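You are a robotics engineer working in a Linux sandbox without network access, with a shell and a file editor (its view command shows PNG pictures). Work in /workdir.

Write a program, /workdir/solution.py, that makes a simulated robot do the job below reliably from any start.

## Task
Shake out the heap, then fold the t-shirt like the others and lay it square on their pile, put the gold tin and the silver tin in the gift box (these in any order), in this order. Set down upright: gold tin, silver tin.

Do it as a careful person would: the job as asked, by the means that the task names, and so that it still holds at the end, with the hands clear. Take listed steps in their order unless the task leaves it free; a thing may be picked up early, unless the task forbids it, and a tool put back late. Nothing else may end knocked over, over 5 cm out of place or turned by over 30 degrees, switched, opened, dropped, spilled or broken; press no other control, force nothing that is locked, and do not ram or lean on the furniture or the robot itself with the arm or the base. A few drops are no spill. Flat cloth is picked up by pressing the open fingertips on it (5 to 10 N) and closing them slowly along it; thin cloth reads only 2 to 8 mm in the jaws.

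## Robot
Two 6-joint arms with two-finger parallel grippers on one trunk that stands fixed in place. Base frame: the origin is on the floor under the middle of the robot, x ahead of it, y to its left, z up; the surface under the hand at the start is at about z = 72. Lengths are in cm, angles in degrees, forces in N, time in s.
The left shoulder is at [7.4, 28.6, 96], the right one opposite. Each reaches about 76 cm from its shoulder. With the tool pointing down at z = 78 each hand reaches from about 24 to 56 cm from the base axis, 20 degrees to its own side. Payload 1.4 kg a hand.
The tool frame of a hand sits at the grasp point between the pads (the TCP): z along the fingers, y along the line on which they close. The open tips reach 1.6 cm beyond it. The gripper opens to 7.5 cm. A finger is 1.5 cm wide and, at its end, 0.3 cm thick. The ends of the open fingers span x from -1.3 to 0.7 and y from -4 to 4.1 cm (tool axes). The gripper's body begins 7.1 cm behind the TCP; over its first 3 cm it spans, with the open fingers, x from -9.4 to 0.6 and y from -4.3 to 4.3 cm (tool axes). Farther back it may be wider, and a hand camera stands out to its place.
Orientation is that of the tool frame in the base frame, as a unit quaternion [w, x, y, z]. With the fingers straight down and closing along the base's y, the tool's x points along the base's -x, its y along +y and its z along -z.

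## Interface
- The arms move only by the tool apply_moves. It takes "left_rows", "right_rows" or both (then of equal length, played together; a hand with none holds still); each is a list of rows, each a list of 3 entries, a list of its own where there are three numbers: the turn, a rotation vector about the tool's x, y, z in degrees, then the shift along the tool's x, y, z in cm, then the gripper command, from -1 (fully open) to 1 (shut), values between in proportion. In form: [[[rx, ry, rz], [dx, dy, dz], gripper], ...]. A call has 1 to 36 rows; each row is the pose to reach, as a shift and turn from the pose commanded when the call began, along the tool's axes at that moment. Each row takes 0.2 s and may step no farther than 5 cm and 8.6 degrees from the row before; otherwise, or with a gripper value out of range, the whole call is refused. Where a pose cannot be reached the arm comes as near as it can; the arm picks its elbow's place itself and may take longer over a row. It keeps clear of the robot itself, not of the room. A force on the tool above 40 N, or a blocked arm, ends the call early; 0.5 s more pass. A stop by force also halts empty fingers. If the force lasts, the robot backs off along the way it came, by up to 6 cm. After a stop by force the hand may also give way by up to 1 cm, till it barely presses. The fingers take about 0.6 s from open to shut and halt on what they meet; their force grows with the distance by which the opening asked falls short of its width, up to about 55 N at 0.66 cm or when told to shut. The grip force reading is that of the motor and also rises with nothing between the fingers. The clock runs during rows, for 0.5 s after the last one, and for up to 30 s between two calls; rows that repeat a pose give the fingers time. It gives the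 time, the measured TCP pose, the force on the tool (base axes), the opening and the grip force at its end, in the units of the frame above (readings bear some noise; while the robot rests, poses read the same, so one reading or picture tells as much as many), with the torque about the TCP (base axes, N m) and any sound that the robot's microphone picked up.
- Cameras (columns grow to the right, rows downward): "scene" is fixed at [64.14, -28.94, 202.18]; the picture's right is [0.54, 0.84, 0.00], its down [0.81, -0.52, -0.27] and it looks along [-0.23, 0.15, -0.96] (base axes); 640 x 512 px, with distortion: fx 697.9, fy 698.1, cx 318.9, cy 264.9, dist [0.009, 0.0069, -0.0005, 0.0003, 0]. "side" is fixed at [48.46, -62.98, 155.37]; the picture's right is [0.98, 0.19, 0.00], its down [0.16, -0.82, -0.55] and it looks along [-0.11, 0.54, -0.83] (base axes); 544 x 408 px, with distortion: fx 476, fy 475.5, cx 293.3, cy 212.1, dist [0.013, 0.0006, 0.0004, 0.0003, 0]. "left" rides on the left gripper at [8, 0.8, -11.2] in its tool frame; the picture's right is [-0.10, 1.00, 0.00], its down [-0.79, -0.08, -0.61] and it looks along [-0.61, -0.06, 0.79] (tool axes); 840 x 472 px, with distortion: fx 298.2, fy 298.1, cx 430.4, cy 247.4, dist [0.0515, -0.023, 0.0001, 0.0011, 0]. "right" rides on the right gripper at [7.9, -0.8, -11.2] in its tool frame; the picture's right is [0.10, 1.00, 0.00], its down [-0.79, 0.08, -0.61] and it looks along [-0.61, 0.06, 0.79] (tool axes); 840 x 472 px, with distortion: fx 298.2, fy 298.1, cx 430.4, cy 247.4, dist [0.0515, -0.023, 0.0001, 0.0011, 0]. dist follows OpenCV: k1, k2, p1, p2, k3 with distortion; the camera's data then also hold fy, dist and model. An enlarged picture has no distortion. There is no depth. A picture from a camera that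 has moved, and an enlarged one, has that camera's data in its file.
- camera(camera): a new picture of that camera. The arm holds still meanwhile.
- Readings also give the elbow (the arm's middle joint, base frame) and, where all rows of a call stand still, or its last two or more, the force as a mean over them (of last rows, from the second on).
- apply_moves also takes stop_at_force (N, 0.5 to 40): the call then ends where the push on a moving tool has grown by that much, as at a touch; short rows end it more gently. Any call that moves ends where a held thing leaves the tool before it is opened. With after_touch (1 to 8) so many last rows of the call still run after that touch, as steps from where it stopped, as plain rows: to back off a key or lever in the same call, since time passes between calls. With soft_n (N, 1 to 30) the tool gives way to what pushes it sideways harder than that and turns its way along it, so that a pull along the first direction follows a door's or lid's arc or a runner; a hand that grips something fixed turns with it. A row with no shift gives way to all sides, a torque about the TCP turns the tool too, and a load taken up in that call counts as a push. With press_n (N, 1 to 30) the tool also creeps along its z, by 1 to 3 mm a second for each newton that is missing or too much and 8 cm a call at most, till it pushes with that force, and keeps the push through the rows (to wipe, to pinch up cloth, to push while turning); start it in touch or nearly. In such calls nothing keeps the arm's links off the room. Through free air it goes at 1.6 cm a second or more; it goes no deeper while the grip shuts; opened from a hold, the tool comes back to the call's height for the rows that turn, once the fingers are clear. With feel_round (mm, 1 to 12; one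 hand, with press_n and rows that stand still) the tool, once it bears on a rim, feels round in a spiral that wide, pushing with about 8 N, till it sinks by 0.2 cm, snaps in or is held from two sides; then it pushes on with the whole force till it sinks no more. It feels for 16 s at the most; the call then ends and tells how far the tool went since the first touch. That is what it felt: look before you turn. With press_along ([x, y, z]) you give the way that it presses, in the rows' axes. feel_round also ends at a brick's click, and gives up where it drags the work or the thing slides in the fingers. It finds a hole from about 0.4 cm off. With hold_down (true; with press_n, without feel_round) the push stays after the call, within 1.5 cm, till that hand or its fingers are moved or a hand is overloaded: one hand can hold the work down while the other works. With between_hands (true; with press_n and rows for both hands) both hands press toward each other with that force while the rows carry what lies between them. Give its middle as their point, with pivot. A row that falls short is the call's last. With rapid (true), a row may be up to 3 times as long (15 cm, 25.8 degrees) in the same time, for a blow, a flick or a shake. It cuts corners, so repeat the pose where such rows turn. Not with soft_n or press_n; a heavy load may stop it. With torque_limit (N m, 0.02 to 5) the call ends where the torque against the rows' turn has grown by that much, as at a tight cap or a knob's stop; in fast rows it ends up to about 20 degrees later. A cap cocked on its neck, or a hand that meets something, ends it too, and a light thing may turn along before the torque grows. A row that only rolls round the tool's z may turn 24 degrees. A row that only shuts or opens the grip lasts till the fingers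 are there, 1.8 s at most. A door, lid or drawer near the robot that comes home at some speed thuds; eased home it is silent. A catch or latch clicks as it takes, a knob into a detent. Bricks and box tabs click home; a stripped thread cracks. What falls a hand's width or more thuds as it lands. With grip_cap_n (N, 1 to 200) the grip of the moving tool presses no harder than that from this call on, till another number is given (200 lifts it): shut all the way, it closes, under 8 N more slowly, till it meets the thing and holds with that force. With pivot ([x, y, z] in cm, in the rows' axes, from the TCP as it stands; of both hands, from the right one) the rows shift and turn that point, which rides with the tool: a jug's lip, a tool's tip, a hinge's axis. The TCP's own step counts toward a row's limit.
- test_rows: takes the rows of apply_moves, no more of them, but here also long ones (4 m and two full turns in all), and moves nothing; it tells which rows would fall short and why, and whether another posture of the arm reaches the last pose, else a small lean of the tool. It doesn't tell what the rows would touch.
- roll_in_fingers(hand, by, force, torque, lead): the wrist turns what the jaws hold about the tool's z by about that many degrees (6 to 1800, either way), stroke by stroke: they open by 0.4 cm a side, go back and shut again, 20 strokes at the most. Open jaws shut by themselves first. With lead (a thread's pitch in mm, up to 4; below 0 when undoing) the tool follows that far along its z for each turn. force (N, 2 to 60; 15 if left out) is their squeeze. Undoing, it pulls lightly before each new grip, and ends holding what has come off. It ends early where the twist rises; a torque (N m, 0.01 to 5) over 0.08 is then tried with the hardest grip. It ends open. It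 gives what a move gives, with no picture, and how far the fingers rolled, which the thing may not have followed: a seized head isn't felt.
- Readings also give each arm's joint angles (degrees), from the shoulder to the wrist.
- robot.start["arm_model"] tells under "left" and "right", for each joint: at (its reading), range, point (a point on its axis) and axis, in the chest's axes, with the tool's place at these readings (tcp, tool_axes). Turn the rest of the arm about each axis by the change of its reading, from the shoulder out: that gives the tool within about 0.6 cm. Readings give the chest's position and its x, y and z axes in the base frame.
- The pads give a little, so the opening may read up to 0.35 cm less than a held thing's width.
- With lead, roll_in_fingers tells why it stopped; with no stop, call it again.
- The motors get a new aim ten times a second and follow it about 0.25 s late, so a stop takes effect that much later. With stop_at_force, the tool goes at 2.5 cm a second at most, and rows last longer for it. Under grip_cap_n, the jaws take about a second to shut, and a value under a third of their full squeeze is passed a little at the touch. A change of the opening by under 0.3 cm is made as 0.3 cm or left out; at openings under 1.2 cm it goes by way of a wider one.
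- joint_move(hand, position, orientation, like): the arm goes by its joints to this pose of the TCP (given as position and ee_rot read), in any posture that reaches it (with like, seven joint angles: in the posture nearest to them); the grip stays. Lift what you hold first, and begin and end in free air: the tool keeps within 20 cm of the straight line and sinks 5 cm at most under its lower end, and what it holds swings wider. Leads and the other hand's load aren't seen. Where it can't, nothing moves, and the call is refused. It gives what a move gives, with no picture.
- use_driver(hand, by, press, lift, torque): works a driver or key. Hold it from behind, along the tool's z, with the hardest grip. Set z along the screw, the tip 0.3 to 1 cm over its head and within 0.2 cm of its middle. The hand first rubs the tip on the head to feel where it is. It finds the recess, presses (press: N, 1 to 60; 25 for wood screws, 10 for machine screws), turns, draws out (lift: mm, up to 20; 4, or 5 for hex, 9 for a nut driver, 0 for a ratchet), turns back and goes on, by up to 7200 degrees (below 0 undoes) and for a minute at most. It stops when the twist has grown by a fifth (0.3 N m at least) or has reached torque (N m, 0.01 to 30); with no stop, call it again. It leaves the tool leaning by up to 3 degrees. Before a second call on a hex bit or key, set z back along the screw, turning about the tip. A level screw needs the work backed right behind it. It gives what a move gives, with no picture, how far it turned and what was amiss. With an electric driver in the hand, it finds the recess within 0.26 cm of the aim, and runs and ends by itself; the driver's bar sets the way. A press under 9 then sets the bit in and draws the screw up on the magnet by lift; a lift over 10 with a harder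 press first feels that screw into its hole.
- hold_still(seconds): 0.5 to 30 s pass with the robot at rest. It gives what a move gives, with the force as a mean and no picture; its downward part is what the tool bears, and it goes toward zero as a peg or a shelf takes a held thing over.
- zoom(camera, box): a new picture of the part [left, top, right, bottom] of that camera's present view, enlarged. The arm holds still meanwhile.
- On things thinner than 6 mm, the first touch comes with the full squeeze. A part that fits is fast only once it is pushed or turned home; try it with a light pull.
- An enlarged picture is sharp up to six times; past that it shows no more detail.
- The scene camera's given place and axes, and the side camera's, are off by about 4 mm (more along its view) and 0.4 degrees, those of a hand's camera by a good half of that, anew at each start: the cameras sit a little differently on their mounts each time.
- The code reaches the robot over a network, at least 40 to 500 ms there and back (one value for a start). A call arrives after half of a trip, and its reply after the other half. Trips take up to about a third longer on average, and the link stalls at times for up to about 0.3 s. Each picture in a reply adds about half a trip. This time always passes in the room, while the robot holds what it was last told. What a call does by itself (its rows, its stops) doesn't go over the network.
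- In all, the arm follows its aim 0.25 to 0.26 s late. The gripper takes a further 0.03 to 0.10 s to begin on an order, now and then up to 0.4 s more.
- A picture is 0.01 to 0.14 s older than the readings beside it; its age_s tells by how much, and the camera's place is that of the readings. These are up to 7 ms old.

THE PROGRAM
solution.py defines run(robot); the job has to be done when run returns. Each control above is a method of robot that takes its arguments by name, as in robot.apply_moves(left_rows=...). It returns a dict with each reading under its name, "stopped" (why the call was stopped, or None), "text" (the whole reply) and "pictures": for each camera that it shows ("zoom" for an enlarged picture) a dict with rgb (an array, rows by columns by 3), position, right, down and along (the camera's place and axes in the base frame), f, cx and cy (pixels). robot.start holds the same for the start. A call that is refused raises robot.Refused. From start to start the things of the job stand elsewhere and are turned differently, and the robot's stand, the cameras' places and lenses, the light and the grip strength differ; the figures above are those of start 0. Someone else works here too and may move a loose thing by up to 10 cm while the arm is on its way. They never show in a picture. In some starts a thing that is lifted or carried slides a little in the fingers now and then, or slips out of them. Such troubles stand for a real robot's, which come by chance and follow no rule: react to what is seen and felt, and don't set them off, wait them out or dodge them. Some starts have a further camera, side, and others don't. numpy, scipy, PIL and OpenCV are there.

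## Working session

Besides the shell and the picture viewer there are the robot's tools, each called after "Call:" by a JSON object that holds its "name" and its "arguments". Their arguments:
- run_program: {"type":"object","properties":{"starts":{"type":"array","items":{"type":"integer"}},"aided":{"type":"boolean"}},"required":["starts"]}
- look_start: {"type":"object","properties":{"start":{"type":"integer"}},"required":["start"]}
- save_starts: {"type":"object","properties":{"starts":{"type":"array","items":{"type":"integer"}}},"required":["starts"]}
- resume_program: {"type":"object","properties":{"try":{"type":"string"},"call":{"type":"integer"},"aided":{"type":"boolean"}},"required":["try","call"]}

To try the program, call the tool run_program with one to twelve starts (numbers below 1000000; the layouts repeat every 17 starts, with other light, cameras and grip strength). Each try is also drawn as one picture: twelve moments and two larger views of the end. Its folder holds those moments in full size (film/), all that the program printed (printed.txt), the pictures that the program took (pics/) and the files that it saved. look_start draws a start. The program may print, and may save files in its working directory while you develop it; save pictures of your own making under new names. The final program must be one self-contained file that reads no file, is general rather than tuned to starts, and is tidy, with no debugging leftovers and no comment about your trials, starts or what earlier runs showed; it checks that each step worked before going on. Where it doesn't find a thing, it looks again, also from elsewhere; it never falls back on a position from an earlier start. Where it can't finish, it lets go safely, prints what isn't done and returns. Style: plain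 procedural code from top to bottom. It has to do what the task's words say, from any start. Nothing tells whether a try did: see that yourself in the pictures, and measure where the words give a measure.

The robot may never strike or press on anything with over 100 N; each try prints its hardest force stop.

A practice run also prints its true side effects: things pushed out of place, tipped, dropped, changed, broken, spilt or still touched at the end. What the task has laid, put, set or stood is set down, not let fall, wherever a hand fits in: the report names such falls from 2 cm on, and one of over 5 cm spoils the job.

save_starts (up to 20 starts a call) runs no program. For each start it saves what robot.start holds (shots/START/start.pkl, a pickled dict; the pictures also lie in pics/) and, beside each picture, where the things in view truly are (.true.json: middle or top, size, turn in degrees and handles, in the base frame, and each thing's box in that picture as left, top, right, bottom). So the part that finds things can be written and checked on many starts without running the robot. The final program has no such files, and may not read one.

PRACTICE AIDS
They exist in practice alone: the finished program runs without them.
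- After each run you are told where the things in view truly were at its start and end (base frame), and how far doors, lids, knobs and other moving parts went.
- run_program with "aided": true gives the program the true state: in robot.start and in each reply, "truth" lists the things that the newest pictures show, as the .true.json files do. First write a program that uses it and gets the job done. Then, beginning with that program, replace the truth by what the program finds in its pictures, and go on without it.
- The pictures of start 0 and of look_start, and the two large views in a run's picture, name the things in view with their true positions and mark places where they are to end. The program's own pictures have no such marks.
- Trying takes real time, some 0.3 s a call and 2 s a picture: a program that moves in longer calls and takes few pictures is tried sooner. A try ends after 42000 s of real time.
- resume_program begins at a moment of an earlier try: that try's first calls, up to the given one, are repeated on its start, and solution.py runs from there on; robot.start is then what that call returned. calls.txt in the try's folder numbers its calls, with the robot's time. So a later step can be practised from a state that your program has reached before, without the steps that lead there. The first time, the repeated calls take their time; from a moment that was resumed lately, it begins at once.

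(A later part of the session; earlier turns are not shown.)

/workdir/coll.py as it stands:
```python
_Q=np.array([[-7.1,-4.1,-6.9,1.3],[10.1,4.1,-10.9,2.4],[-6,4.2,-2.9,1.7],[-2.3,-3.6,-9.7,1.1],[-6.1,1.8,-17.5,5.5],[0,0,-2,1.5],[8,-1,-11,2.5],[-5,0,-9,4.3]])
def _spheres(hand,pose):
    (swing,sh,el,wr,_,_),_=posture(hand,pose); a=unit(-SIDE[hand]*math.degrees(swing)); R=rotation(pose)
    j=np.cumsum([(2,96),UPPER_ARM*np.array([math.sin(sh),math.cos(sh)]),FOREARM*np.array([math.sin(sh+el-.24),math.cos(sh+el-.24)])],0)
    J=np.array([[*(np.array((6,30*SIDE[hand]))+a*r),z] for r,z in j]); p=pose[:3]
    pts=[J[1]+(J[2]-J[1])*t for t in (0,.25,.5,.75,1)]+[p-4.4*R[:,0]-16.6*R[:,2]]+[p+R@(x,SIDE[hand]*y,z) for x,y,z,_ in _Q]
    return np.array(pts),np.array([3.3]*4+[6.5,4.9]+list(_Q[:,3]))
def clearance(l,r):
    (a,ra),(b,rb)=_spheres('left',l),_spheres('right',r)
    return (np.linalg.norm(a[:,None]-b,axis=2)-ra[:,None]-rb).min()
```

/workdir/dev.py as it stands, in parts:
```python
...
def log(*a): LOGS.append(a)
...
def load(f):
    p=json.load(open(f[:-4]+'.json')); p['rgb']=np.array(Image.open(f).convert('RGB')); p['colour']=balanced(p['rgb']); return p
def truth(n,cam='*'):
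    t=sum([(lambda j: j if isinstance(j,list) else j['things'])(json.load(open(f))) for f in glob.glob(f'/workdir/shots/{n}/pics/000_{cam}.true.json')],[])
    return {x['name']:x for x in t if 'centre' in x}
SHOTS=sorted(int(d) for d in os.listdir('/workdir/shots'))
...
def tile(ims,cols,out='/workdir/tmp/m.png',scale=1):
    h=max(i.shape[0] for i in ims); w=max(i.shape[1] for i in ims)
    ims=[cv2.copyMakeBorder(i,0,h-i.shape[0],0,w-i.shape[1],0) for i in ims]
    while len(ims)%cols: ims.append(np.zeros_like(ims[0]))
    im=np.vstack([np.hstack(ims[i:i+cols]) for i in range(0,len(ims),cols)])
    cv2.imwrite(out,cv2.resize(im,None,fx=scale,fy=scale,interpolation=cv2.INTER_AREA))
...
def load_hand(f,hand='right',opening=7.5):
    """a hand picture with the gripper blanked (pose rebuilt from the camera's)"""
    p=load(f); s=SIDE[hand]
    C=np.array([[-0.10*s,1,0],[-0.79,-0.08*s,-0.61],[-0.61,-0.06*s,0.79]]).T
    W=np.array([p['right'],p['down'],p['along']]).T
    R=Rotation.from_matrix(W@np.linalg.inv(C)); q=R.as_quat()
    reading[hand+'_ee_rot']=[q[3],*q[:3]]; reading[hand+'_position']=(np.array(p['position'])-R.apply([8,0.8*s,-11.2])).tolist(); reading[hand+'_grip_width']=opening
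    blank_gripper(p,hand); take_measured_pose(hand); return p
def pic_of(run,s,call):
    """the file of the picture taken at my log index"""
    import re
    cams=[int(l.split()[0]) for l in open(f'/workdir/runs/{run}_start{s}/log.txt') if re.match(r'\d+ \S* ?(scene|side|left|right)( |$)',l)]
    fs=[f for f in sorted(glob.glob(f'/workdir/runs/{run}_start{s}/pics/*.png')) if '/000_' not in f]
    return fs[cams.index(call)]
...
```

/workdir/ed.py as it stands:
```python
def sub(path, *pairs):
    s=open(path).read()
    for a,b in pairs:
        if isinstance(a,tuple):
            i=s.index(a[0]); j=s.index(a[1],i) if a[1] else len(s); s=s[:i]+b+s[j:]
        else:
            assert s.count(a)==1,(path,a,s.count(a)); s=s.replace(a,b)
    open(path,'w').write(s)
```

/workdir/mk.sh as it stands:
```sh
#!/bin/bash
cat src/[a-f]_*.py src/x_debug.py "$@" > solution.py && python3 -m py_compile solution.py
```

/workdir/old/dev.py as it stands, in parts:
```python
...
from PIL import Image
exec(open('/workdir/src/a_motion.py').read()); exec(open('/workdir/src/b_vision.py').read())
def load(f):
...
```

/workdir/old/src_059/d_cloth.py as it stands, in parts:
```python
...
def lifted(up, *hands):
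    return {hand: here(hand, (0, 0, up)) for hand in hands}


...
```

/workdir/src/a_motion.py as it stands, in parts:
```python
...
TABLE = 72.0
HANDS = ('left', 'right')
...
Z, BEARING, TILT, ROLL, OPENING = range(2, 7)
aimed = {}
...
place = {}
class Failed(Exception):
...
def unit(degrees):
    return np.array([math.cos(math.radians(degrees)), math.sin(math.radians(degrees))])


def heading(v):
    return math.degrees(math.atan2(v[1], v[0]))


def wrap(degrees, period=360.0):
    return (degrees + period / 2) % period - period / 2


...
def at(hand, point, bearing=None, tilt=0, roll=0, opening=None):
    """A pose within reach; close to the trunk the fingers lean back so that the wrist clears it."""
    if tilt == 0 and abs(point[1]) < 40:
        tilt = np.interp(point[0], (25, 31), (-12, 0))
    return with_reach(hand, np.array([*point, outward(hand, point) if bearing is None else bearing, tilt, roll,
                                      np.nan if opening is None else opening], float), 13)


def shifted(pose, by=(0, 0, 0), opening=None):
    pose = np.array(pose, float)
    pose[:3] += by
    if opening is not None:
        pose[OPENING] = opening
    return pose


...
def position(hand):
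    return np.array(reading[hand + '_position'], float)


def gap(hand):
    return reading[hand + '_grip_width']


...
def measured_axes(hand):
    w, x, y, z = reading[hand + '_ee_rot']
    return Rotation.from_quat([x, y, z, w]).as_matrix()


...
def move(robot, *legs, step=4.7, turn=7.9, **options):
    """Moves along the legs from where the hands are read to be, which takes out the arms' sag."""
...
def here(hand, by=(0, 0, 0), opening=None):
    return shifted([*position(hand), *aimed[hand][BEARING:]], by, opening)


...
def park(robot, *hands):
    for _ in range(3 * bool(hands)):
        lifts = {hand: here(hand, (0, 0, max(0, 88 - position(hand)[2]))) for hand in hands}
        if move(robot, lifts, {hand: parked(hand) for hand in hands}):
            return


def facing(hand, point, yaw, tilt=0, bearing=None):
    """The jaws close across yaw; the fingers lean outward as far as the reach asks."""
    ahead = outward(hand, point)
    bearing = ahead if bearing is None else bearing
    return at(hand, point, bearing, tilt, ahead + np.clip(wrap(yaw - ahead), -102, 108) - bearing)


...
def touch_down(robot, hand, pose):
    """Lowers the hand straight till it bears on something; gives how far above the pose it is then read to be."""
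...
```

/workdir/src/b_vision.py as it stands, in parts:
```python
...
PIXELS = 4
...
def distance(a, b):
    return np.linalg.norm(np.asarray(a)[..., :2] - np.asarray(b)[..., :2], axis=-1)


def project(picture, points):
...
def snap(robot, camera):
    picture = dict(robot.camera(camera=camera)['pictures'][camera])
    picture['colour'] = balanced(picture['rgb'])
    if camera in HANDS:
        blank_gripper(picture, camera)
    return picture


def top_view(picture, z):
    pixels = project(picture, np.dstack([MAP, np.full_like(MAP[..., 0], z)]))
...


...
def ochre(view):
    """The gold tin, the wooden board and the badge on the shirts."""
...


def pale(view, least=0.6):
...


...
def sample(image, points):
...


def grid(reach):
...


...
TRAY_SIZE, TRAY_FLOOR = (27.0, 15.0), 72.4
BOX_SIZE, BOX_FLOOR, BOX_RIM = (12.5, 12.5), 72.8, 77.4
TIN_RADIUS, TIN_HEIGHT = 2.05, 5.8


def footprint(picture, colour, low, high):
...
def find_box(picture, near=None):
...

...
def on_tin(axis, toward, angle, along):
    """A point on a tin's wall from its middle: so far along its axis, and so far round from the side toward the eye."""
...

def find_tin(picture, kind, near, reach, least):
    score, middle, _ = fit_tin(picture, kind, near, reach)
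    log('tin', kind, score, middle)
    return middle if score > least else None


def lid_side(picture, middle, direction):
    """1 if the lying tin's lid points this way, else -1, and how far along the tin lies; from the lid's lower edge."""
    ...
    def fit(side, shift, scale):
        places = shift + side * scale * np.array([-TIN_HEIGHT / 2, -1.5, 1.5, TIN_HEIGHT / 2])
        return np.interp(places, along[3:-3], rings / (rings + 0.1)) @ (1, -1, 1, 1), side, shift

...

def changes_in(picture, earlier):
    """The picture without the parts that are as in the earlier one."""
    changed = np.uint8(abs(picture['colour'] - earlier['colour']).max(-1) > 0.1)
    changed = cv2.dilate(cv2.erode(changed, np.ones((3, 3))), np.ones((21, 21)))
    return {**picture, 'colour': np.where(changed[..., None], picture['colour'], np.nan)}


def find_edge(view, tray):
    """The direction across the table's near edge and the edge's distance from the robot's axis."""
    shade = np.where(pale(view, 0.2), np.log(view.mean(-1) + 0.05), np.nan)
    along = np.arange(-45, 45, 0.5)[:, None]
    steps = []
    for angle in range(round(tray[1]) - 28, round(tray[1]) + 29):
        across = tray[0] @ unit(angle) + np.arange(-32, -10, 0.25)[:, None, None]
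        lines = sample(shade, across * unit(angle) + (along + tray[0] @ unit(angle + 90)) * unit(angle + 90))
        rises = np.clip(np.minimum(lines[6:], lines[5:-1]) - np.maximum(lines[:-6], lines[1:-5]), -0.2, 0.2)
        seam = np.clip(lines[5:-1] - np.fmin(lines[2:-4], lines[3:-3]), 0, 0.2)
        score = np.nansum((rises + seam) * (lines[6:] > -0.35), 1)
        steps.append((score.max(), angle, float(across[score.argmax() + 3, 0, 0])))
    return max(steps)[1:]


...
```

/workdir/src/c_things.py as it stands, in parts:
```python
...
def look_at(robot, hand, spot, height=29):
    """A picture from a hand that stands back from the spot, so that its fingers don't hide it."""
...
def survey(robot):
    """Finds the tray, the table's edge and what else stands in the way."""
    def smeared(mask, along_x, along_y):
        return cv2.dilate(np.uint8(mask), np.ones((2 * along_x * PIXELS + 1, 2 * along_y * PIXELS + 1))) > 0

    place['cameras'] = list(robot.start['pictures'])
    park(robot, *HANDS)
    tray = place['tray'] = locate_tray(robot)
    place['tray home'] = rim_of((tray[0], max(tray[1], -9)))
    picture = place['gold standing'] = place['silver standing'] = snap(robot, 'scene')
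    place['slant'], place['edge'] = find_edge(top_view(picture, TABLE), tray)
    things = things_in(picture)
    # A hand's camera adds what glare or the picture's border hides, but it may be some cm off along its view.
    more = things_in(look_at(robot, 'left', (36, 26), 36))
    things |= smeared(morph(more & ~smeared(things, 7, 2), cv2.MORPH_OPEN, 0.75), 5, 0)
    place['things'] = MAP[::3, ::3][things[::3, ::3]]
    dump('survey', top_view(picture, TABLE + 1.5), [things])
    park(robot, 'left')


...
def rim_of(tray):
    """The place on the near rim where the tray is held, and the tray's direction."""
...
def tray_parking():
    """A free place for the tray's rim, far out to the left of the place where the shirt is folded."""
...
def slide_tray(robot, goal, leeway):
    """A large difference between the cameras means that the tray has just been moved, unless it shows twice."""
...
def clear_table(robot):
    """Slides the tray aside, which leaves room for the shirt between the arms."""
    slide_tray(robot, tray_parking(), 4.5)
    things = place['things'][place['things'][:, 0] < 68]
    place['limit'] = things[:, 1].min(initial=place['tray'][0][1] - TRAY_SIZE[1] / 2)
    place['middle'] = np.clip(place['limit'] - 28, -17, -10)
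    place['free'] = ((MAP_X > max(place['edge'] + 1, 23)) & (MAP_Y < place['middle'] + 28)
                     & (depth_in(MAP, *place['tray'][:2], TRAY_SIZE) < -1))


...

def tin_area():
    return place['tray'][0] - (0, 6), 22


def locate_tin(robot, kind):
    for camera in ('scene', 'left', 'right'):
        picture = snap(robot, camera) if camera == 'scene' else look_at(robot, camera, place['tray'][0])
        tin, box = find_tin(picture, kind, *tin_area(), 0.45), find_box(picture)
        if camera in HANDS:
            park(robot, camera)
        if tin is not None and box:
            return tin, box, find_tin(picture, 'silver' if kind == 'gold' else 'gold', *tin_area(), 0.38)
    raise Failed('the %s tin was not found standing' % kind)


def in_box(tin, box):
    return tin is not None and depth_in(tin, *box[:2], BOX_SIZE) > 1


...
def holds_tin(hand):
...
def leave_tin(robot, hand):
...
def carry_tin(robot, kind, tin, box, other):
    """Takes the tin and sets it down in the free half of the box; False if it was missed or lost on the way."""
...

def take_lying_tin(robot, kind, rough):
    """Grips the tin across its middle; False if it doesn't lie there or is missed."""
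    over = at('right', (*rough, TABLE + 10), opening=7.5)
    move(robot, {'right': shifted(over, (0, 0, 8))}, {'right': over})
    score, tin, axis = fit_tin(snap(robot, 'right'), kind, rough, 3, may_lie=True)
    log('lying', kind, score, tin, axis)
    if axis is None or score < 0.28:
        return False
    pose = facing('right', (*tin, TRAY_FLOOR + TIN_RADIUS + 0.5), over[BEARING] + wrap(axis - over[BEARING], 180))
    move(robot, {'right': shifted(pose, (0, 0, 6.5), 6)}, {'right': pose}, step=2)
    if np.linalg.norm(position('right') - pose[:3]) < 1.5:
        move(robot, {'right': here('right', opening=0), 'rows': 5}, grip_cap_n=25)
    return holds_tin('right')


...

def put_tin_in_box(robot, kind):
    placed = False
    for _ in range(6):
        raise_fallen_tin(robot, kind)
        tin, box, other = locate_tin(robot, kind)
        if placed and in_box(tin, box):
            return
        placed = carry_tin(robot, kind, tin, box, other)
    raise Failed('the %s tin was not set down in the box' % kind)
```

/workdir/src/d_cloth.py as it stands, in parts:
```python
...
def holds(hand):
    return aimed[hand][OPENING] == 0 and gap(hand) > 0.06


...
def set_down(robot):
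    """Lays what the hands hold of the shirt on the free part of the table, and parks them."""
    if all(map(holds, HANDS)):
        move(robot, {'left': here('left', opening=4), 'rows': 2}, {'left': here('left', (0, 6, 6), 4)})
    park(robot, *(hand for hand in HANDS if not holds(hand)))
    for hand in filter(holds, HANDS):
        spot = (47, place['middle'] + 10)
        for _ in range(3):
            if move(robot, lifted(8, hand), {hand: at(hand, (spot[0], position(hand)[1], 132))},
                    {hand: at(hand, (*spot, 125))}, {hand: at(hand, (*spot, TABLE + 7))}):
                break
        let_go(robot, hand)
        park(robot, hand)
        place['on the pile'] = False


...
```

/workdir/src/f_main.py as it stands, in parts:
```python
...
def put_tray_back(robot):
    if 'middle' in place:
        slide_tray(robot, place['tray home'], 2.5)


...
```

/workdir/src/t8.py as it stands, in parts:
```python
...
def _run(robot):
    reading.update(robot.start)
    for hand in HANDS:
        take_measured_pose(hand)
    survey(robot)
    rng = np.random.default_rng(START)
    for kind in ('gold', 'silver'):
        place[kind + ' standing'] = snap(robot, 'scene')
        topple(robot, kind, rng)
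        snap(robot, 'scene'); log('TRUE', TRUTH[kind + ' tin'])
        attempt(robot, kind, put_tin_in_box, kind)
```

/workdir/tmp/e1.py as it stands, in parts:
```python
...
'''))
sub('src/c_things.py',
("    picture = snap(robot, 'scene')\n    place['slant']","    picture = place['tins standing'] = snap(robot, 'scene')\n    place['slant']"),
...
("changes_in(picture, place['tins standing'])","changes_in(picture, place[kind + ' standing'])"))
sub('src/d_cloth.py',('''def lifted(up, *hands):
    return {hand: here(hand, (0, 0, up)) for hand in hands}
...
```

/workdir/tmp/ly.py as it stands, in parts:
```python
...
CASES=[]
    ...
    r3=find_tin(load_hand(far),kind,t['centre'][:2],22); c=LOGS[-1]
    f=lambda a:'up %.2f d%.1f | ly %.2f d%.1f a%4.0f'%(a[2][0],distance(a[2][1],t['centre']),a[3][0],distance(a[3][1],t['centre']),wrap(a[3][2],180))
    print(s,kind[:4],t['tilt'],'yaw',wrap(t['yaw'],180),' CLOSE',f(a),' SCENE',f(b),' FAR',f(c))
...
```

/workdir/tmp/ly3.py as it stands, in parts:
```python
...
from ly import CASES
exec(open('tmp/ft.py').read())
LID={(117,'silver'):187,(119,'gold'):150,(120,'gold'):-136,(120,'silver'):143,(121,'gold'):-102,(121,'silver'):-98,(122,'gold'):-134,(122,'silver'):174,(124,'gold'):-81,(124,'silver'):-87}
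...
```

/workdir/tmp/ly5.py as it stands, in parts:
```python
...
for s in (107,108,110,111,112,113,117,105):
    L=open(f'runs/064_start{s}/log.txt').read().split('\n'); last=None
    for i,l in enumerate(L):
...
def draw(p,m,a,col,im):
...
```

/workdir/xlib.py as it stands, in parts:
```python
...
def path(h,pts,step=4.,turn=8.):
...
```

View /workdir/tmp/m.png

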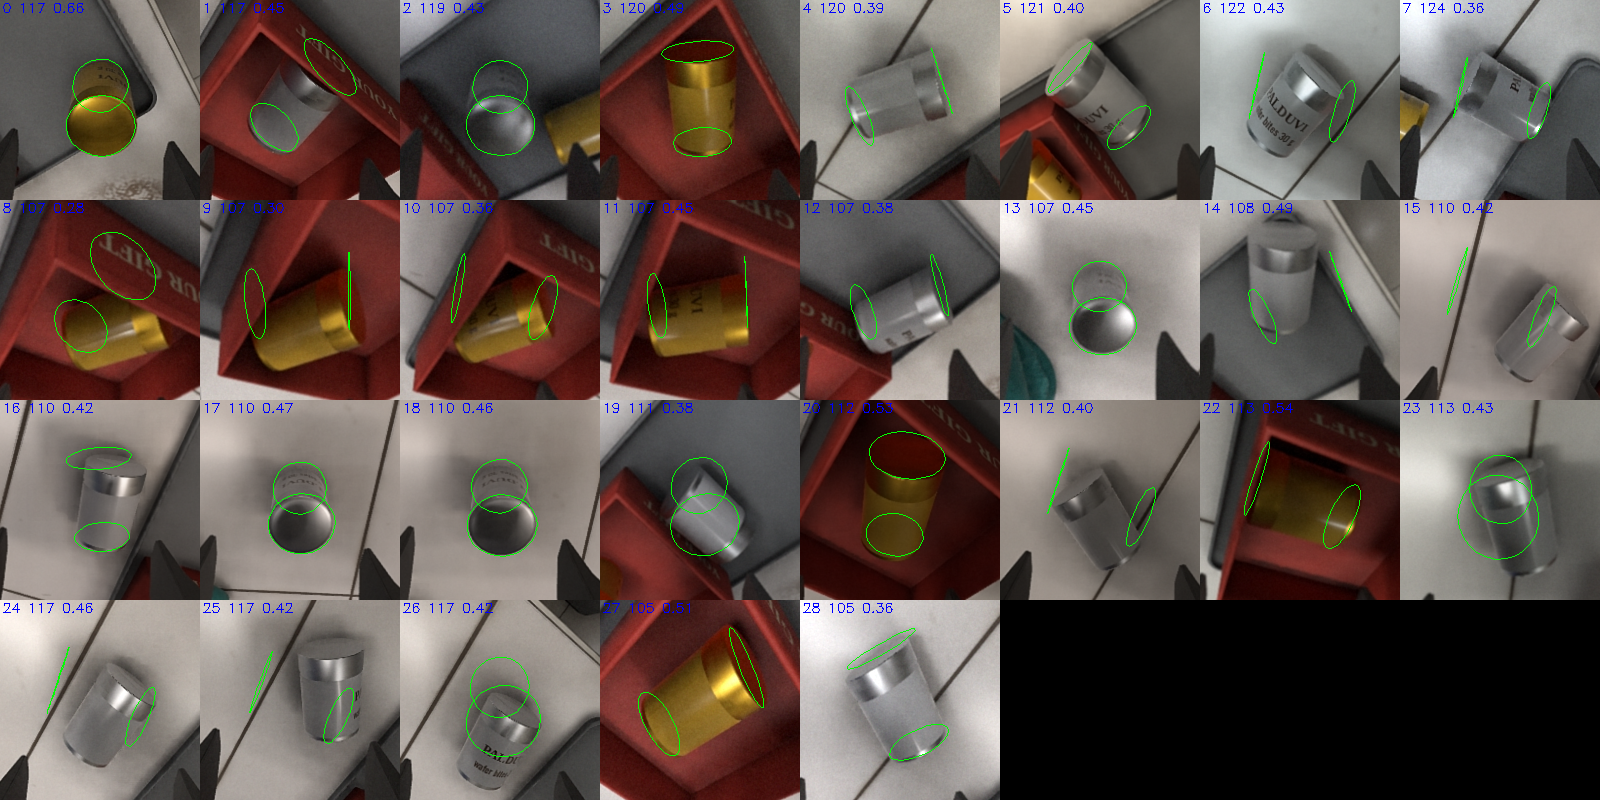

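```bash
cd /workdir && cat > tmp/ft.py <<'EOF'
def fit_tin(picture, kind, near, reach, may_lie=False):
    """How well the gold or the silver tin's outline fits at best, its middle there and, if it lies, its axis' direction."""
    eye, lid, half = np.array(picture['position']), TRAY_FLOOR + TIN_HEIGHT, TIN_HEIGHT / 2
    close, toward = eye[2] < lid + 30, eye - (*near[:2], TRAY_FLOOR + 2.5)
    view = top_view(picture, PL)
    lid = PL
    slopes = np.nan_to_num(np.stack(np.gradient(cv2.GaussianBlur(np.log(view + 0.1), (0, 0), 0.6), axis=(0, 1)), -1))
    colour = ochre(view) if kind == 'gold' else pale(view, 0.15 if close else 0.42)
    spots = np.round(np.asarray(near[:2]) * PIXELS) / PIXELS + grid(reach).reshape(-1, 2)

    def fit(lying, dz=0):
        axis = np.array([0, 0, 1] if lying is None else [*unit(lying), 0])
        level = TRAY_FLOOR + (half if lying is None else TIN_RADIUS) + dz

        def shown(middles, angle, along, size=1):
            point = size * on_tin(axis, toward, angle, 0) + along * axis
            return eye[:2] + (middles + point[:2] - eye[:2]) * (eye[2] - lid) / (eye[2] - level - point[2])

        def edge(point, beside):
            runs = heading(shown(near[:2], *beside) - shown(near[:2], *point))
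            slope = sample(slopes, shown(middles, *point))
            across, lengthwise = (np.linalg.norm(slope @ unit(runs + turn), axis=-1) for turn in (90, 0))
            return (across - lengthwise) / (np.hypot(across, lengthwise) + 0.05)

        def ring(along, spread):
            return [edge((angle, along), (angle + 1, along)) for angle in range(-spread, spread + 1, 15)]

        face = ([(angle, half, 0.7) for angle in range(0, 360, 30)] if lying is None else
                [(angle, along) for angle in (-40, -15, 15, 40) for along in (-1.5, 0, 1.5)])
        share = np.mean([sample(colour, shown(spots, *point)) for point in face], 0)
        middles, share = spots[share >= 0.4 * share.max()], share[share >= 0.4 * share.max()]
        sides = [[edge((angle, along), (angle, along + 0.1)) for along in np.linspace(-2, 2, 7)] for angle in (-82, 82)]
        if lying is None:
            score = np.mean(ring(half, 180)[1:] + (sides[0] + sides[1] + ring(-half, 75) if close else []), 0)
        else:
            parts = np.array([np.mean(part, 0) for part in (*sides, ring(half, 60), ring(1.55, 60), ring(-half, 60))])
            score = [parts.mean(0), np.sort(parts, 0)[:3].mean(0), np.sqrt(np.maximum(parts, 0)).mean(0) ** 2, np.sort(parts, 0)[:4].mean(0)][MODE]
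        score = score * np.clip(share / 0.6, 0, 1)
        return score.max(), middles[score >= score.max() - 0.02].mean(0) if lying is None else middles[score.argmax()], lying

    return fit(None), max([fit(heading(toward) + turn, dz) for turn in range(-175, 180, 10) for dz in DZ], key=lambda f: f[0])
EOF
cat > tmp/ly6.py <<'EOF'
from dev import *
import sys; sys.path.insert(0,'tmp')
from ly5 import C, draw
exec(open('tmp/ft.py').read())
MODE=int(sys.argv[1]); PL=float(sys.argv[2]); DZ=eval(sys.argv[3])
ims=[]
for s,kind,f,rough in C:
    p=load_hand(f); up,(sc,m,a)=fit_tin(p,kind,rough,4.5,True)
    im=p['rgb'][:,:,::-1].copy(); draw(p,m,a,(0,255,0),im)
    cv2.circle(im,tuple(project(p,np.array([*(m+2.2*unit(a)),76.4])).astype(int)),3,(0,0,255),-1)
    u,v=project(p,np.array([*m,74.5])).astype(int)
    im=cv2.copyMakeBorder(im,100,100,100,100,0)[v:v+200,u:u+200]; cv2.putText(im,'%d up %.2f ly %.2f'%(len(ims),up[0],sc),(2,12),0,0.45,(255,0,0),1); ims.append(im)
tile(ims,8)
EOF
python3 tmp/ly6.py 2 72 '(-1,0)'
```

```text
(no output)
```

View /workdir/tmp/m.png

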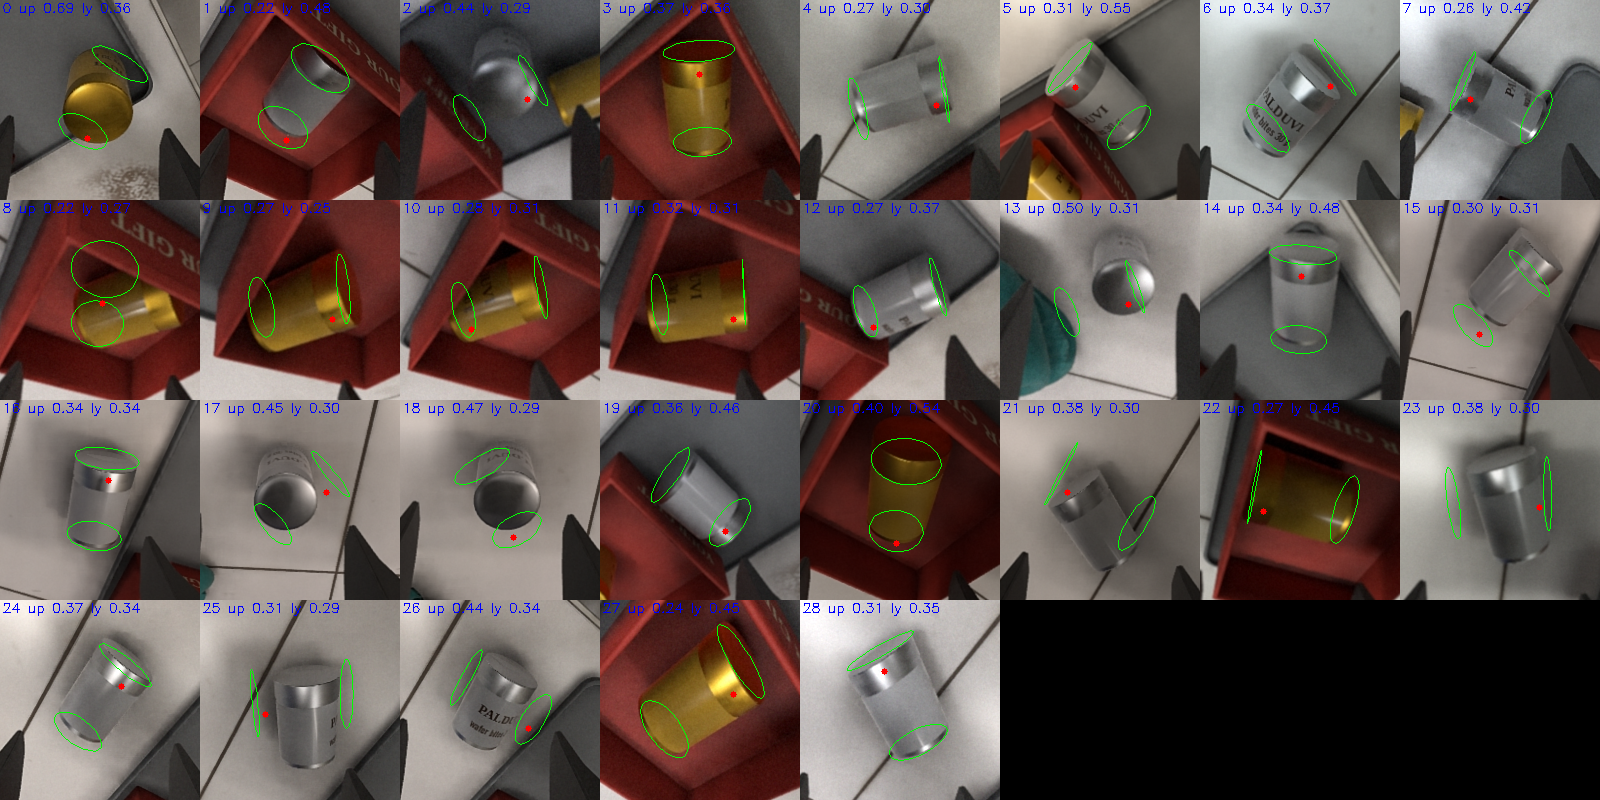

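```bash
cd /workdir && python3 - <<'EOF'
from ed import sub
sub('tmp/ft.py',("def edge(point, beside):","def edge(point, beside, soft=0.05):"),("+ 0.05)","+ soft)"),
("            parts = np.array([np.mean(part, 0) for part in (*sides,","            shading = [edge((angle, along), (angle, along + 0.1), 0.01) for angle in (-60, -45, -25, 25, 45, 60) for along in (-1.8, -0.6, 0.6, 2.2)]\n            parts = np.array([np.mean(part, 0) for part in (*sides, shading,"))
EOF
python3 tmp/ly6.py 2 72 '(-0.6,)'
```

```text
(no output)
```

View /workdir/tmp/m.png

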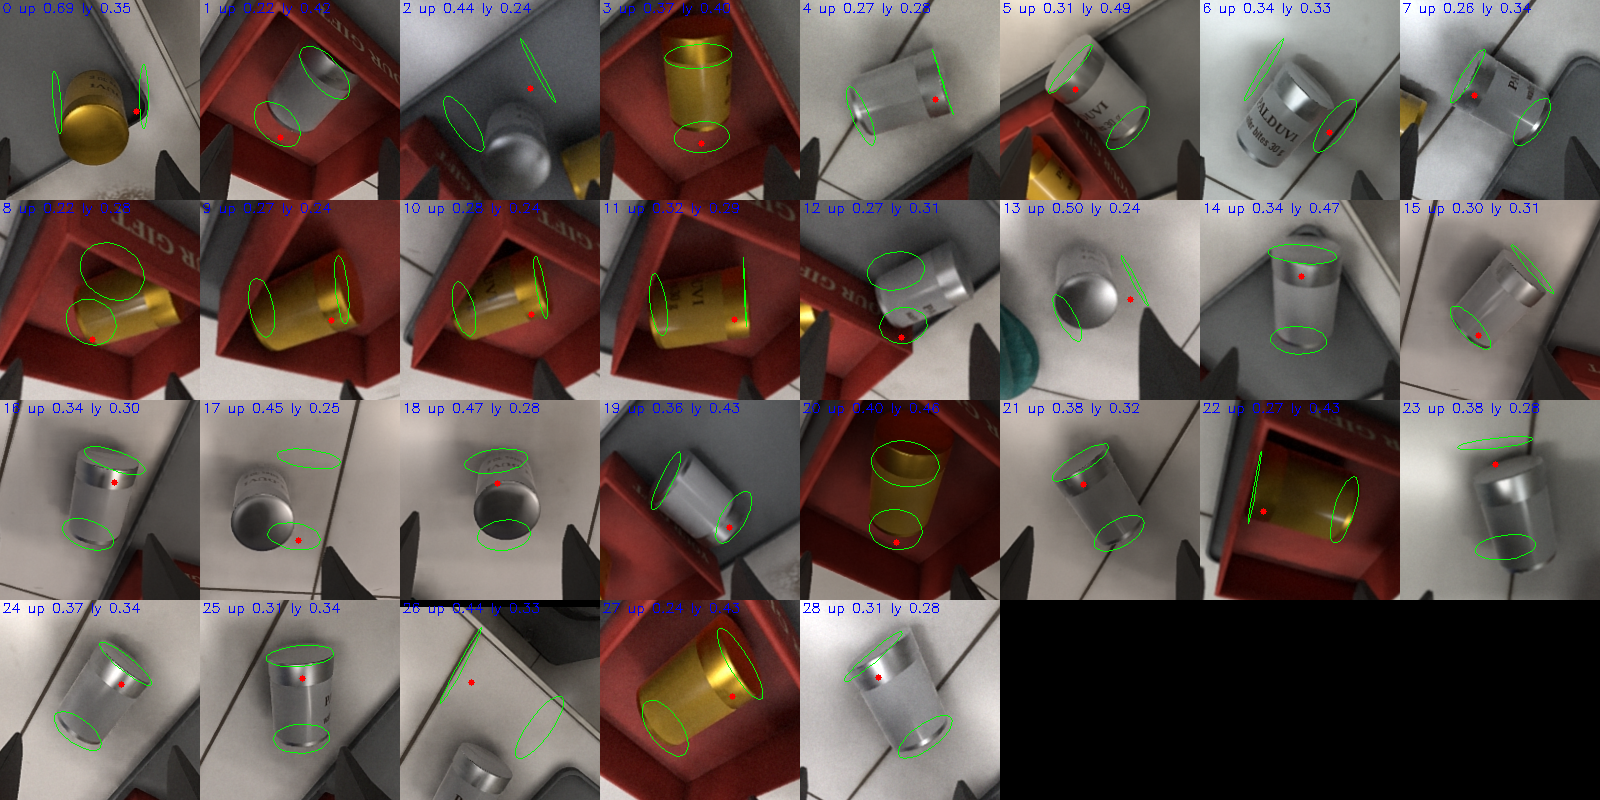

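```bash
cd /workdir && cat > tmp/e2.py <<'EOF'
from ed import sub
sub('src/b_vision.py',
(('def fit_tin','def find_tin'),'''def fit_tin(picture, kind, near, reach, may_lie=False):
    """How well the gold or the silver tin's outline fits at best, its middle there and, if it lies, its direction."""
    eye, half = np.array(picture['position']), TIN_HEIGHT / 2
    plane = TABLE if may_lie else TRAY_FLOOR + TIN_HEIGHT
    close, toward = eye[2] < TABLE + 36, eye - (*near[:2], TRAY_FLOOR + 2.5)
    view = top_view(picture, plane)
    slopes = np.nan_to_num(np.stack(np.gradient(cv2.GaussianBlur(np.log(view + 0.1), (0, 0), 0.6), axis=(0, 1)), -1))
    colour = ochre(view) if kind == 'gold' else pale(view, 0.15 if close else 0.42)
    spots = np.round(np.asarray(near[:2]) * PIXELS) / PIXELS + grid(reach).reshape(-1, 2)

    def fit(lying):
        axis = np.array([0, 0, 1] if lying is None else [*unit(lying), 0])
        level = TRAY_FLOOR + half if lying is None else TABLE + TIN_RADIUS

        def shown(middles, angle, along, size=1):
            point = size * on_tin(axis, toward, angle, 0) + along * axis
            return eye[:2] + (middles + point[:2] - eye[:2]) * (eye[2] - plane) / (eye[2] - level - point[2])

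        def edge(point, beside, faint=0.05):
            runs = heading(shown(near[:2], *beside) - shown(near[:2], *point))
            slope = sample(slopes, shown(middles, *point))
            across, lengthwise = (np.linalg.norm(slope @ unit(runs + turn), axis=-1) for turn in (90, 0))
            return (across - lengthwise) / (np.hypot(across, lengthwise) + faint)

        def ring(along, spread):
            return [edge((angle, along), (angle + 1, along)) for angle in range(-spread, spread + 1, 15)]

        def lines(*angles, faint=0.05):
            return [edge((angle, at), (angle, at + 0.1), faint) for angle in angles for at in np.linspace(-2, 2, 7)]

        face = ([(angle, half, 0.7) for angle in range(0, 360, 30)] if lying is None else
                [(angle, along) for angle in (-40, -15, 15, 40) for along in (-1.5, 0, 1.5)])
        share = np.mean([sample(colour, shown(spots, *point)) for point in face], 0)
        middles, share = spots[share >= 0.4 * share.max()], share[share >= 0.4 * share.max()]
        if lying is None:
            score = np.mean(ring(half, 180)[1:] + (lines(-82, 82) + ring(-half, 75) if close else []), 0)
        else:
            parts = [lines(-82), lines(82), lines(-60, -45, -25, 25, 45, 60, faint=0.01),
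                     *(ring(along, 60) for along in (-half, LID_EDGE, half))]
            score = np.mean([np.sqrt(np.mean(part, 0).clip(0)) for part in parts], 0) ** 2 + 0.14
        score *= np.clip(share / 0.6, 0, 1)
        best = (score >= score.max() - 0.02) & (distance(middles, middles[score.argmax()]) < 1.5)
        return score.max(), middles[best].mean(0), lying

    return max(map(fit, [None, *(heading(toward) + np.arange(5, 360, 10) if may_lie else ())]), key=lambda found: found[0])


'''),
("TIN_RADIUS, TIN_HEIGHT = 2.05, 5.8\n","TIN_RADIUS, TIN_HEIGHT = 2.05, 5.8\nLID_EDGE = 1.55  # above the tin's middle\n"),
("[-TIN_HEIGHT / 2, -1.5, 1.5, TIN_HEIGHT / 2]","[-TIN_HEIGHT / 2, -LID_EDGE, LID_EDGE, TIN_HEIGHT / 2]"),
("[edge((angle, at), (angle, at + 0.1), faint) for angle in angles for at in np.linspace(-2, 2, 7)]","[edge((angle, z), (angle, z + 0.1), faint) for angle in angles for z in np.linspace(-2, 2, 7)]"))
sub('src/c_things.py',
("*tin_area(), 0.45), find_box","*tin_area(), 0.38), find_box"),
(('def take_lying_tin','def put_tin_in_box'),'''def take_lying_tin(robot, kind, rough, roll):
    """Grips the tin across its middle and lifts it; False if it doesn't lie there or is missed."""
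    over = at('right', (*rough, TABLE + 10), roll=roll, opening=7.5)
    move(robot, {'right': shifted(over, (0, 0, 8))}, {'right': over})
    score, tin, axis = fit_tin(snap(robot, 'right'), kind, rough, 4, may_lie=True)
    log('lying', kind, score, tin, axis)
    if axis is None or score < 0.37:
        return False
    pose = facing('right', (*tin, TRAY_FLOOR + TIN_RADIUS + 0.3), over[BEARING] + wrap(axis - over[BEARING], 180))
    move(robot, {'right': shifted(pose, (0, 0, 6.5), 6)}, {'right': pose}, step=2)
    if np.linalg.norm(position('right') - pose[:3]) < 1.6:
        move(robot, {'right': here('right', opening=0), 'rows': 5}, grip_cap_n=25)
    return holds_tin('right') and move(robot, lifted(7, 'right'), step=2.5)


def stand_tin_up(robot):
    """Lays the held tin on the free table, takes it again from aslant and swings it up till it settles on its foot."""
    bearing = np.interp(place['tray'][0][1], (-12, 9), (-9, 24))
    spot = (6, -30) + 36 * unit(bearing)
    laid = np.array([*spot, TABLE + TIN_RADIUS + 1, *aimed['right'][BEARING:]])
    laid[BEARING] += wrap(bearing + 90 - heading(measured_axes('right')[:2, 1]))
    if not move(robot, {'right': shifted(laid, (0, 0, 7))}, {'right': shifted(laid, (0, 0, 2))}, step=2.5):
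        return
    level = max(laid[Z] + touch_down(robot, 'right', laid), laid[Z] - 0.5)
    side, along = lid_side(snap(robot, 'right'), position('right') - (0, 0, 0.4), bearing)
    log('lid', side, along)

    def swung(up, tilt, opening):
        return {'right': np.array([*(spot + along * unit(bearing)), level + up, bearing, tilt, 0, opening])}

    before, after = (-25, 42)[::side]
    if holds_tin('right') and move(robot, {'right': here('right', (0, 0, 0.3), 5.6), 'rows': 2}, swung(1, before, 5.6)):
        move(robot, swung(0, before, 5.6), {**swung(0, before, 0), 'rows': 5})
        move(robot, swung(2.5, before, 0), swung(2.5, after, 0), swung(1, after, 0), step=1.5)


def raise_fallen_tin(robot, kind):
    """Stands the tin up if it has fallen over."""
    for roll in (0, 35, -35):
        picture = snap(robot, 'scene')
        if find_tin(picture, kind, *tin_area(), 0.52) is not None:
            place[kind + ' standing'] = picture
            return
        score, rough, _ = fit_tin(changes_in(picture, place[kind + ' standing']), kind, *tin_area(), may_lie=True)
        log('fallen?', kind, score, rough)
        if score < 0.3 or distance(rough, (6, -30)) > 60:
            return
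        if take_lying_tin(robot, kind, rough, roll):
            stand_tin_up(robot)
        leave_tin(robot, 'right')


'''))
sub('src/d_cloth.py',("return aimed[hand][OPENING] == 0 and gap(hand) > 0.06","return aimed[hand][OPENING] == 0 and gap(hand) > 0.06"))
EOF
python3 tmp/e2.py; grep -n "holds(" src/[a-f]*.py | wc -l; grep -h "take_heap" runs/059_start*/log.txt | grep -o "w[0-9.]*$" | tr '\n' ' '
cat > tmp/ly7.py <<'EOF'
from dev import *
import ast,time
for s in (107,108,110,111,112,113,117,105):
    L=open(f'runs/064_start{s}/log.txt').read().split('\n')
    place['tray']=(np.array([v for k,v in truth(s%17).items() if 'tray' in k][0]['centre'][:2]),0)
    refs=[int(L[i-1].split()[0]) for i,l in enumerate(L) if 'topple scene' in l]
    T=[(int(L[i-1].split()[0]),ast.literal_eval(l[5:])) for i,l in enumerate(L) if l.startswith('TRUE')]
    for r,(c,t) in zip(refs,T):
        if t['tilt']<30: continue
        t0=time.time(); sc,m,a=fit_tin(changes_in(load(pic_of('064',s,c)),load(pic_of('064',s,r))),t['name'].split()[0],*tin_area(),True)
        print(s,t['name'],'%.2f d%.1f'%(sc,distance(m,t['centre'])),a and round(wrap(a-t['yaw']-90,180)),'%.1fs'%(time.time()-t0))
EOF
python3 tmp/ly7.py; sed -i 's/find_tin(\([^)]*\))\[0\]/find_tin(\1,0.38)/' tmp/tn2.py; cat tmp/tn2.py
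```

```text
9
w0.46 w0.41 w0.39 w0.33 w0.70 w0.42 w0.73 w0.41 w0.48 w0.28 w0.68 107 gold tin 0.50 d1.4 -2 1.2s
107 silver tin 0.57 d1.4 -5 2.2s
108 silver tin 0.54 d0.8 -1 1.9s
110 silver tin 0.45 d1.2 -5 2.6s
111 silver tin 0.53 d0.7 0 2.0s
112 gold tin 0.60 d1.3 0 1.2s
112 silver tin 0.45 d2.1 -3 2.5s
113 gold tin 0.60 d0.7 -4 1.1s
113 silver tin 0.41 d0.6 -5 2.4s
117 silver tin 0.44 d0.6 6 2.5s
105 gold tin 0.64 d0.8 1 1.1s
105 silver tin 0.40 d1.7 16 2.3s
from dev import *
import time
rows=[]
for n in SHOTS:
    p=load(f'shots/{n}/pics/000_scene.png'); T=truth(n,'scene')
    if 'gift tray' not in T: continue
    for k in ('gold','silver'):
        if k+' tin' not in T: continue
        t0=time.time(); m,l=find_tin(p,k,np.array(T['gift tray']['centre'][:2]),22); a=LOGS[-1]
        print(n,k[0],'%.2f/%.1f'%(a[2][0],distance(a[2][1],T[k+' tin']['centre'])),'%.2f/%.1f'%(a[3][0],distance(a[3][1],T[k+' tin']['centre'])),'%.1fs'%(time.time()-t0),end=' | ')
    print()
    if n>10: break
```

```bash
cd /workdir && python3 - <<'EOF'
from ed import sub
sub('src/c_things.py',("    place['tray home'] = rim_of((tray[0], max(tray[1], -9)))\n",""),
("    slide_tray(robot, tray_parking(), 4.5)\n","    parking = tray_parking()\n    place['tray home'] = rim_of((place['tray'][0], max(place['tray'][1], -9)))\n    slide_tray(robot, parking, 4.5)\n"))
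sub('src/f_main.py',("if 'middle' in place:","if 'tray home' in place:"))
sub('src/d_cloth.py',("spot = (47, place['middle'] + 10)","spot = (47, place.get('middle', -30) + 10)"))
EOF
cat > tmp/tn2.py <<'EOF'
from dev import *
out=[]
for n in SHOTS:
    p=load(f'shots/{n}/pics/000_scene.png'); T=truth(n,'scene'); A=truth(n)
    if 'gift tray' not in A: continue
    place['tray']=(np.array(A['gift tray']['centre'][:2]),0)
    for k in ('gold','silver'):
        if k+' tin' not in T: continue
        s,m,_=fit_tin(p,k,*tin_area()); out.append('%d%s %.2f/%.1f'%(n,k[0],s,distance(m,T[k+' tin']['centre'])))
print(' | '.join(out))
EOF
python3 tmp/tn2.py; ./mk.sh src/t8.py
```

```text
0g 0.73/0.4 | 0s 0.75/0.4 | 1g 0.64/0.4 | 1s 0.78/0.6 | 2g 0.70/0.1 | 2s 0.64/0.0 | 3g 0.72/0.8 | 3s 0.80/0.7 | 4g 0.73/0.8 | 4s 0.76/0.8 | 5g 0.69/1.2 | 5s 0.63/1.0 | 6g 0.66/0.8 | 6s 0.73/0.9 | 7g 0.77/0.4 | 7s 0.69/0.3 | 8g 0.73/1.7 | 8s 0.81/1.6 | 9g 0.75/0.3 | 9s 0.79/0.3 | 10g 0.64/0.9 | 10s 0.80/0.9 | 11g 0.71/1.0 | 11s 0.81/1.1 | 12g 0.67/0.8 | 12s 0.79/0.8 | 13g 0.73/0.8 | 13s 0.72/0.7 | 14g 0.72/1.0 | 14s 0.71/1.0 | 15g 0.73/0.1 | 15s 0.82/0.1 | 16g 0.71/1.2 | 16s 0.80/1.2 | 17g 0.76/0.7 | 17s 0.81/0.7 | 18g 0.71/0.6 | 18s 0.77/0.6 | 19g 0.64/1.2 | 19s 0.58/1.0 | 21g 0.76/1.0 | 21s 0.77/0.9 | 24g 0.75/0.7 | 24s 0.80/0.7 | 25g 0.72/0.5 | 25s 0.79/0.5 | 26g 0.31/3.7 | 26s 0.80/0.3 | 28g 0.75/1.2 | 28s 0.74/1.1 | 29g 0.64/0.7 | 29s 0.77/0.7 | 30g 0.69/1.1 | 30s 0.73/1.0 | 31g 0.74/0.2 | 31s 0.76/0.3 | 33g 0.75/0.8 | 33s 0.81/0.7 | 34g 0.69/0.3 | 34s 0.75/0.4 | 35g 0.65/0.4 | 35s 0.74/0.4 | 36g 0.77/0.3 | 36s 0.69/0.2 | 37g 0.70/0.3 | 37s 0.74/0.6 | 38g 0.63/0.7 | 38s 0.73/0.6
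```

```bash
cd /workdir && sed -e "s/changes_in(load(pic_of('064',s,c)),load(pic_of('064',s,r)))/load(pic_of('064',s,c))/" tmp/ly7.py > tmp/ly8.py && cat >> tmp/ly8.py <<'EOF'
import sys; sys.path.insert(0,'tmp')
from ly import CASES
for s,kind,t,sc,far,close in CASES:
    place['tray']=(np.array([v for k,v in truth(s%17).items() if 'tray' in k][0]['centre'][:2]),0)
    c,m,a=fit_tin(load(sc),kind,*tin_area(),True); print(s,kind,t['tilt'],'%.2f d%.1f'%(c,distance(m,t['centre'])),a and round(wrap(a-t['yaw']-90,180)))
EOF
python3 tmp/ly8.py
```

```text
107 gold tin 0.50 d1.4 -2 1.1s
107 silver tin 0.57 d1.4 -5 12.3s
108 silver tin 0.54 d0.8 -1 10.6s
110 silver tin 0.45 d1.2 -5 11.7s
111 silver tin 0.53 d0.7 0 11.7s
112 gold tin 0.60 d1.3 0 1.1s
112 silver tin 0.45 d1.1 7 12.1s
113 gold tin 0.60 d0.7 -4 1.1s
113 silver tin 0.41 d0.6 -5 11.6s
117 silver tin 0.44 d0.6 6 11.7s
105 gold tin 0.64 d0.8 1 1.2s
105 silver tin 0.49 d18.7 -64 11.2s
117 gold 0 0.61 d0.8 None
117 silver 89 0.53 d0.6 -3
119 gold 89 0.67 d0.9 -1
119 silver 0 0.76 d0.7 None
120 gold 89 0.60 d0.0 0
120 silver 89 0.44 d1.8 1
121 gold 89 0.54 d0.9 -2
121 silver 81 0.44 d0.8 4
122 gold 89 0.54 d1.4 3
122 silver 89 0.47 d21.0 -85
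124 gold 89 0.53 d0.0 -3
124 silver 89 0.46 d1.5 3
```

```bash
cd /workdir && cat > tmp/e3.py <<'EOF'
from ed import sub
sub('src/b_vision.py',(('def changes_in','def find_edge'),''))
sub('src/c_things.py',
("picture = place['gold standing'] = place['silver standing'] = snap","picture = snap"),
(('def tin_area','def in_box'),'''def locate_tin(robot, kind):
    """The places of the standing tin, the box and the other tin, or None."""
    near = place['tray'][0] - (0, 6)
    for camera in ('scene', 'left', 'right'):
        picture = snap(robot, camera) if camera == 'scene' else look_at(robot, camera, place['tray'][0])
        tin, box = find_tin(picture, kind, near, 22, 0.38), find_box(picture)
        if camera in HANDS:
            park(robot, camera)
        if tin is not None and box:
            return tin, box, find_tin(picture, 'silver' if kind == 'gold' else 'gold', near, 22, 0.38)
    return None


'''),
(('def take_lying_tin','    pose = facing'),'''def take_lying_tin(robot, kind, rough, direction, roll):
    """Grips the tin across its middle and lifts it; False if a close look doesn't bear it out, or at a miss."""
    over = at('right', (*rough, TABLE + 10), roll=roll, opening=7.5)
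    move(robot, {'right': shifted(over, (0, 0, 8))}, {'right': over})
    _, tin, axis = fit_tin(snap(robot, 'right'), kind, rough, 4, may_lie=True)
    log('lying', kind, _, tin, axis)
    if axis is None or abs(wrap(axis - direction, 180)) > 30:
        return False
'''),
(('def raise_fallen_tin',"    raise Failed('the %s tin was not set down"),'''def raise_fallen_tin(robot, kind):
    """Stands the tin up if it has fallen over."""
    for roll in (0, 35, -35):
        score, rough, direction = fit_tin(snap(robot, 'scene'), kind, place['tray'][0] - (0, 6), 20, may_lie=True)
        log('fallen?', kind, score, direction, rough)
        if direction is None or score < 0.38 or distance(rough, (6, -30)) > 60:
            return
        if take_lying_tin(robot, kind, rough, direction, roll):
            stand_tin_up(robot)
        leave_tin(robot, 'right')


def put_tin_in_box(robot, kind):
    placed = False
    for _ in range(6):
        found = locate_tin(robot, kind)
        if placed and found and in_box(*found[:2]):
            return
        placed = found and carry_tin(robot, kind, *found)
        if not placed:
            raise_fallen_tin(robot, kind)
'''))
sub('src/t8.py',("        place[kind + ' standing'] = snap(robot, 'scene')\n",""))
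EOF
python3 tmp/e3.py && ./mk.sh && python3 undef.py && ./mk.sh src/t8.py
```

```text
unused {'resume'}
```

```bash
cd /workdir && python3 - <<'EOF'
from ed import sub
sub('src/c_things.py',("        if not placed:\n            raise_fallen_tin(robot, kind)\n","        raise_fallen_tin(robot, kind)\n"))
EOF
./mk.sh src/t8.py
```

```text
(no output)
```

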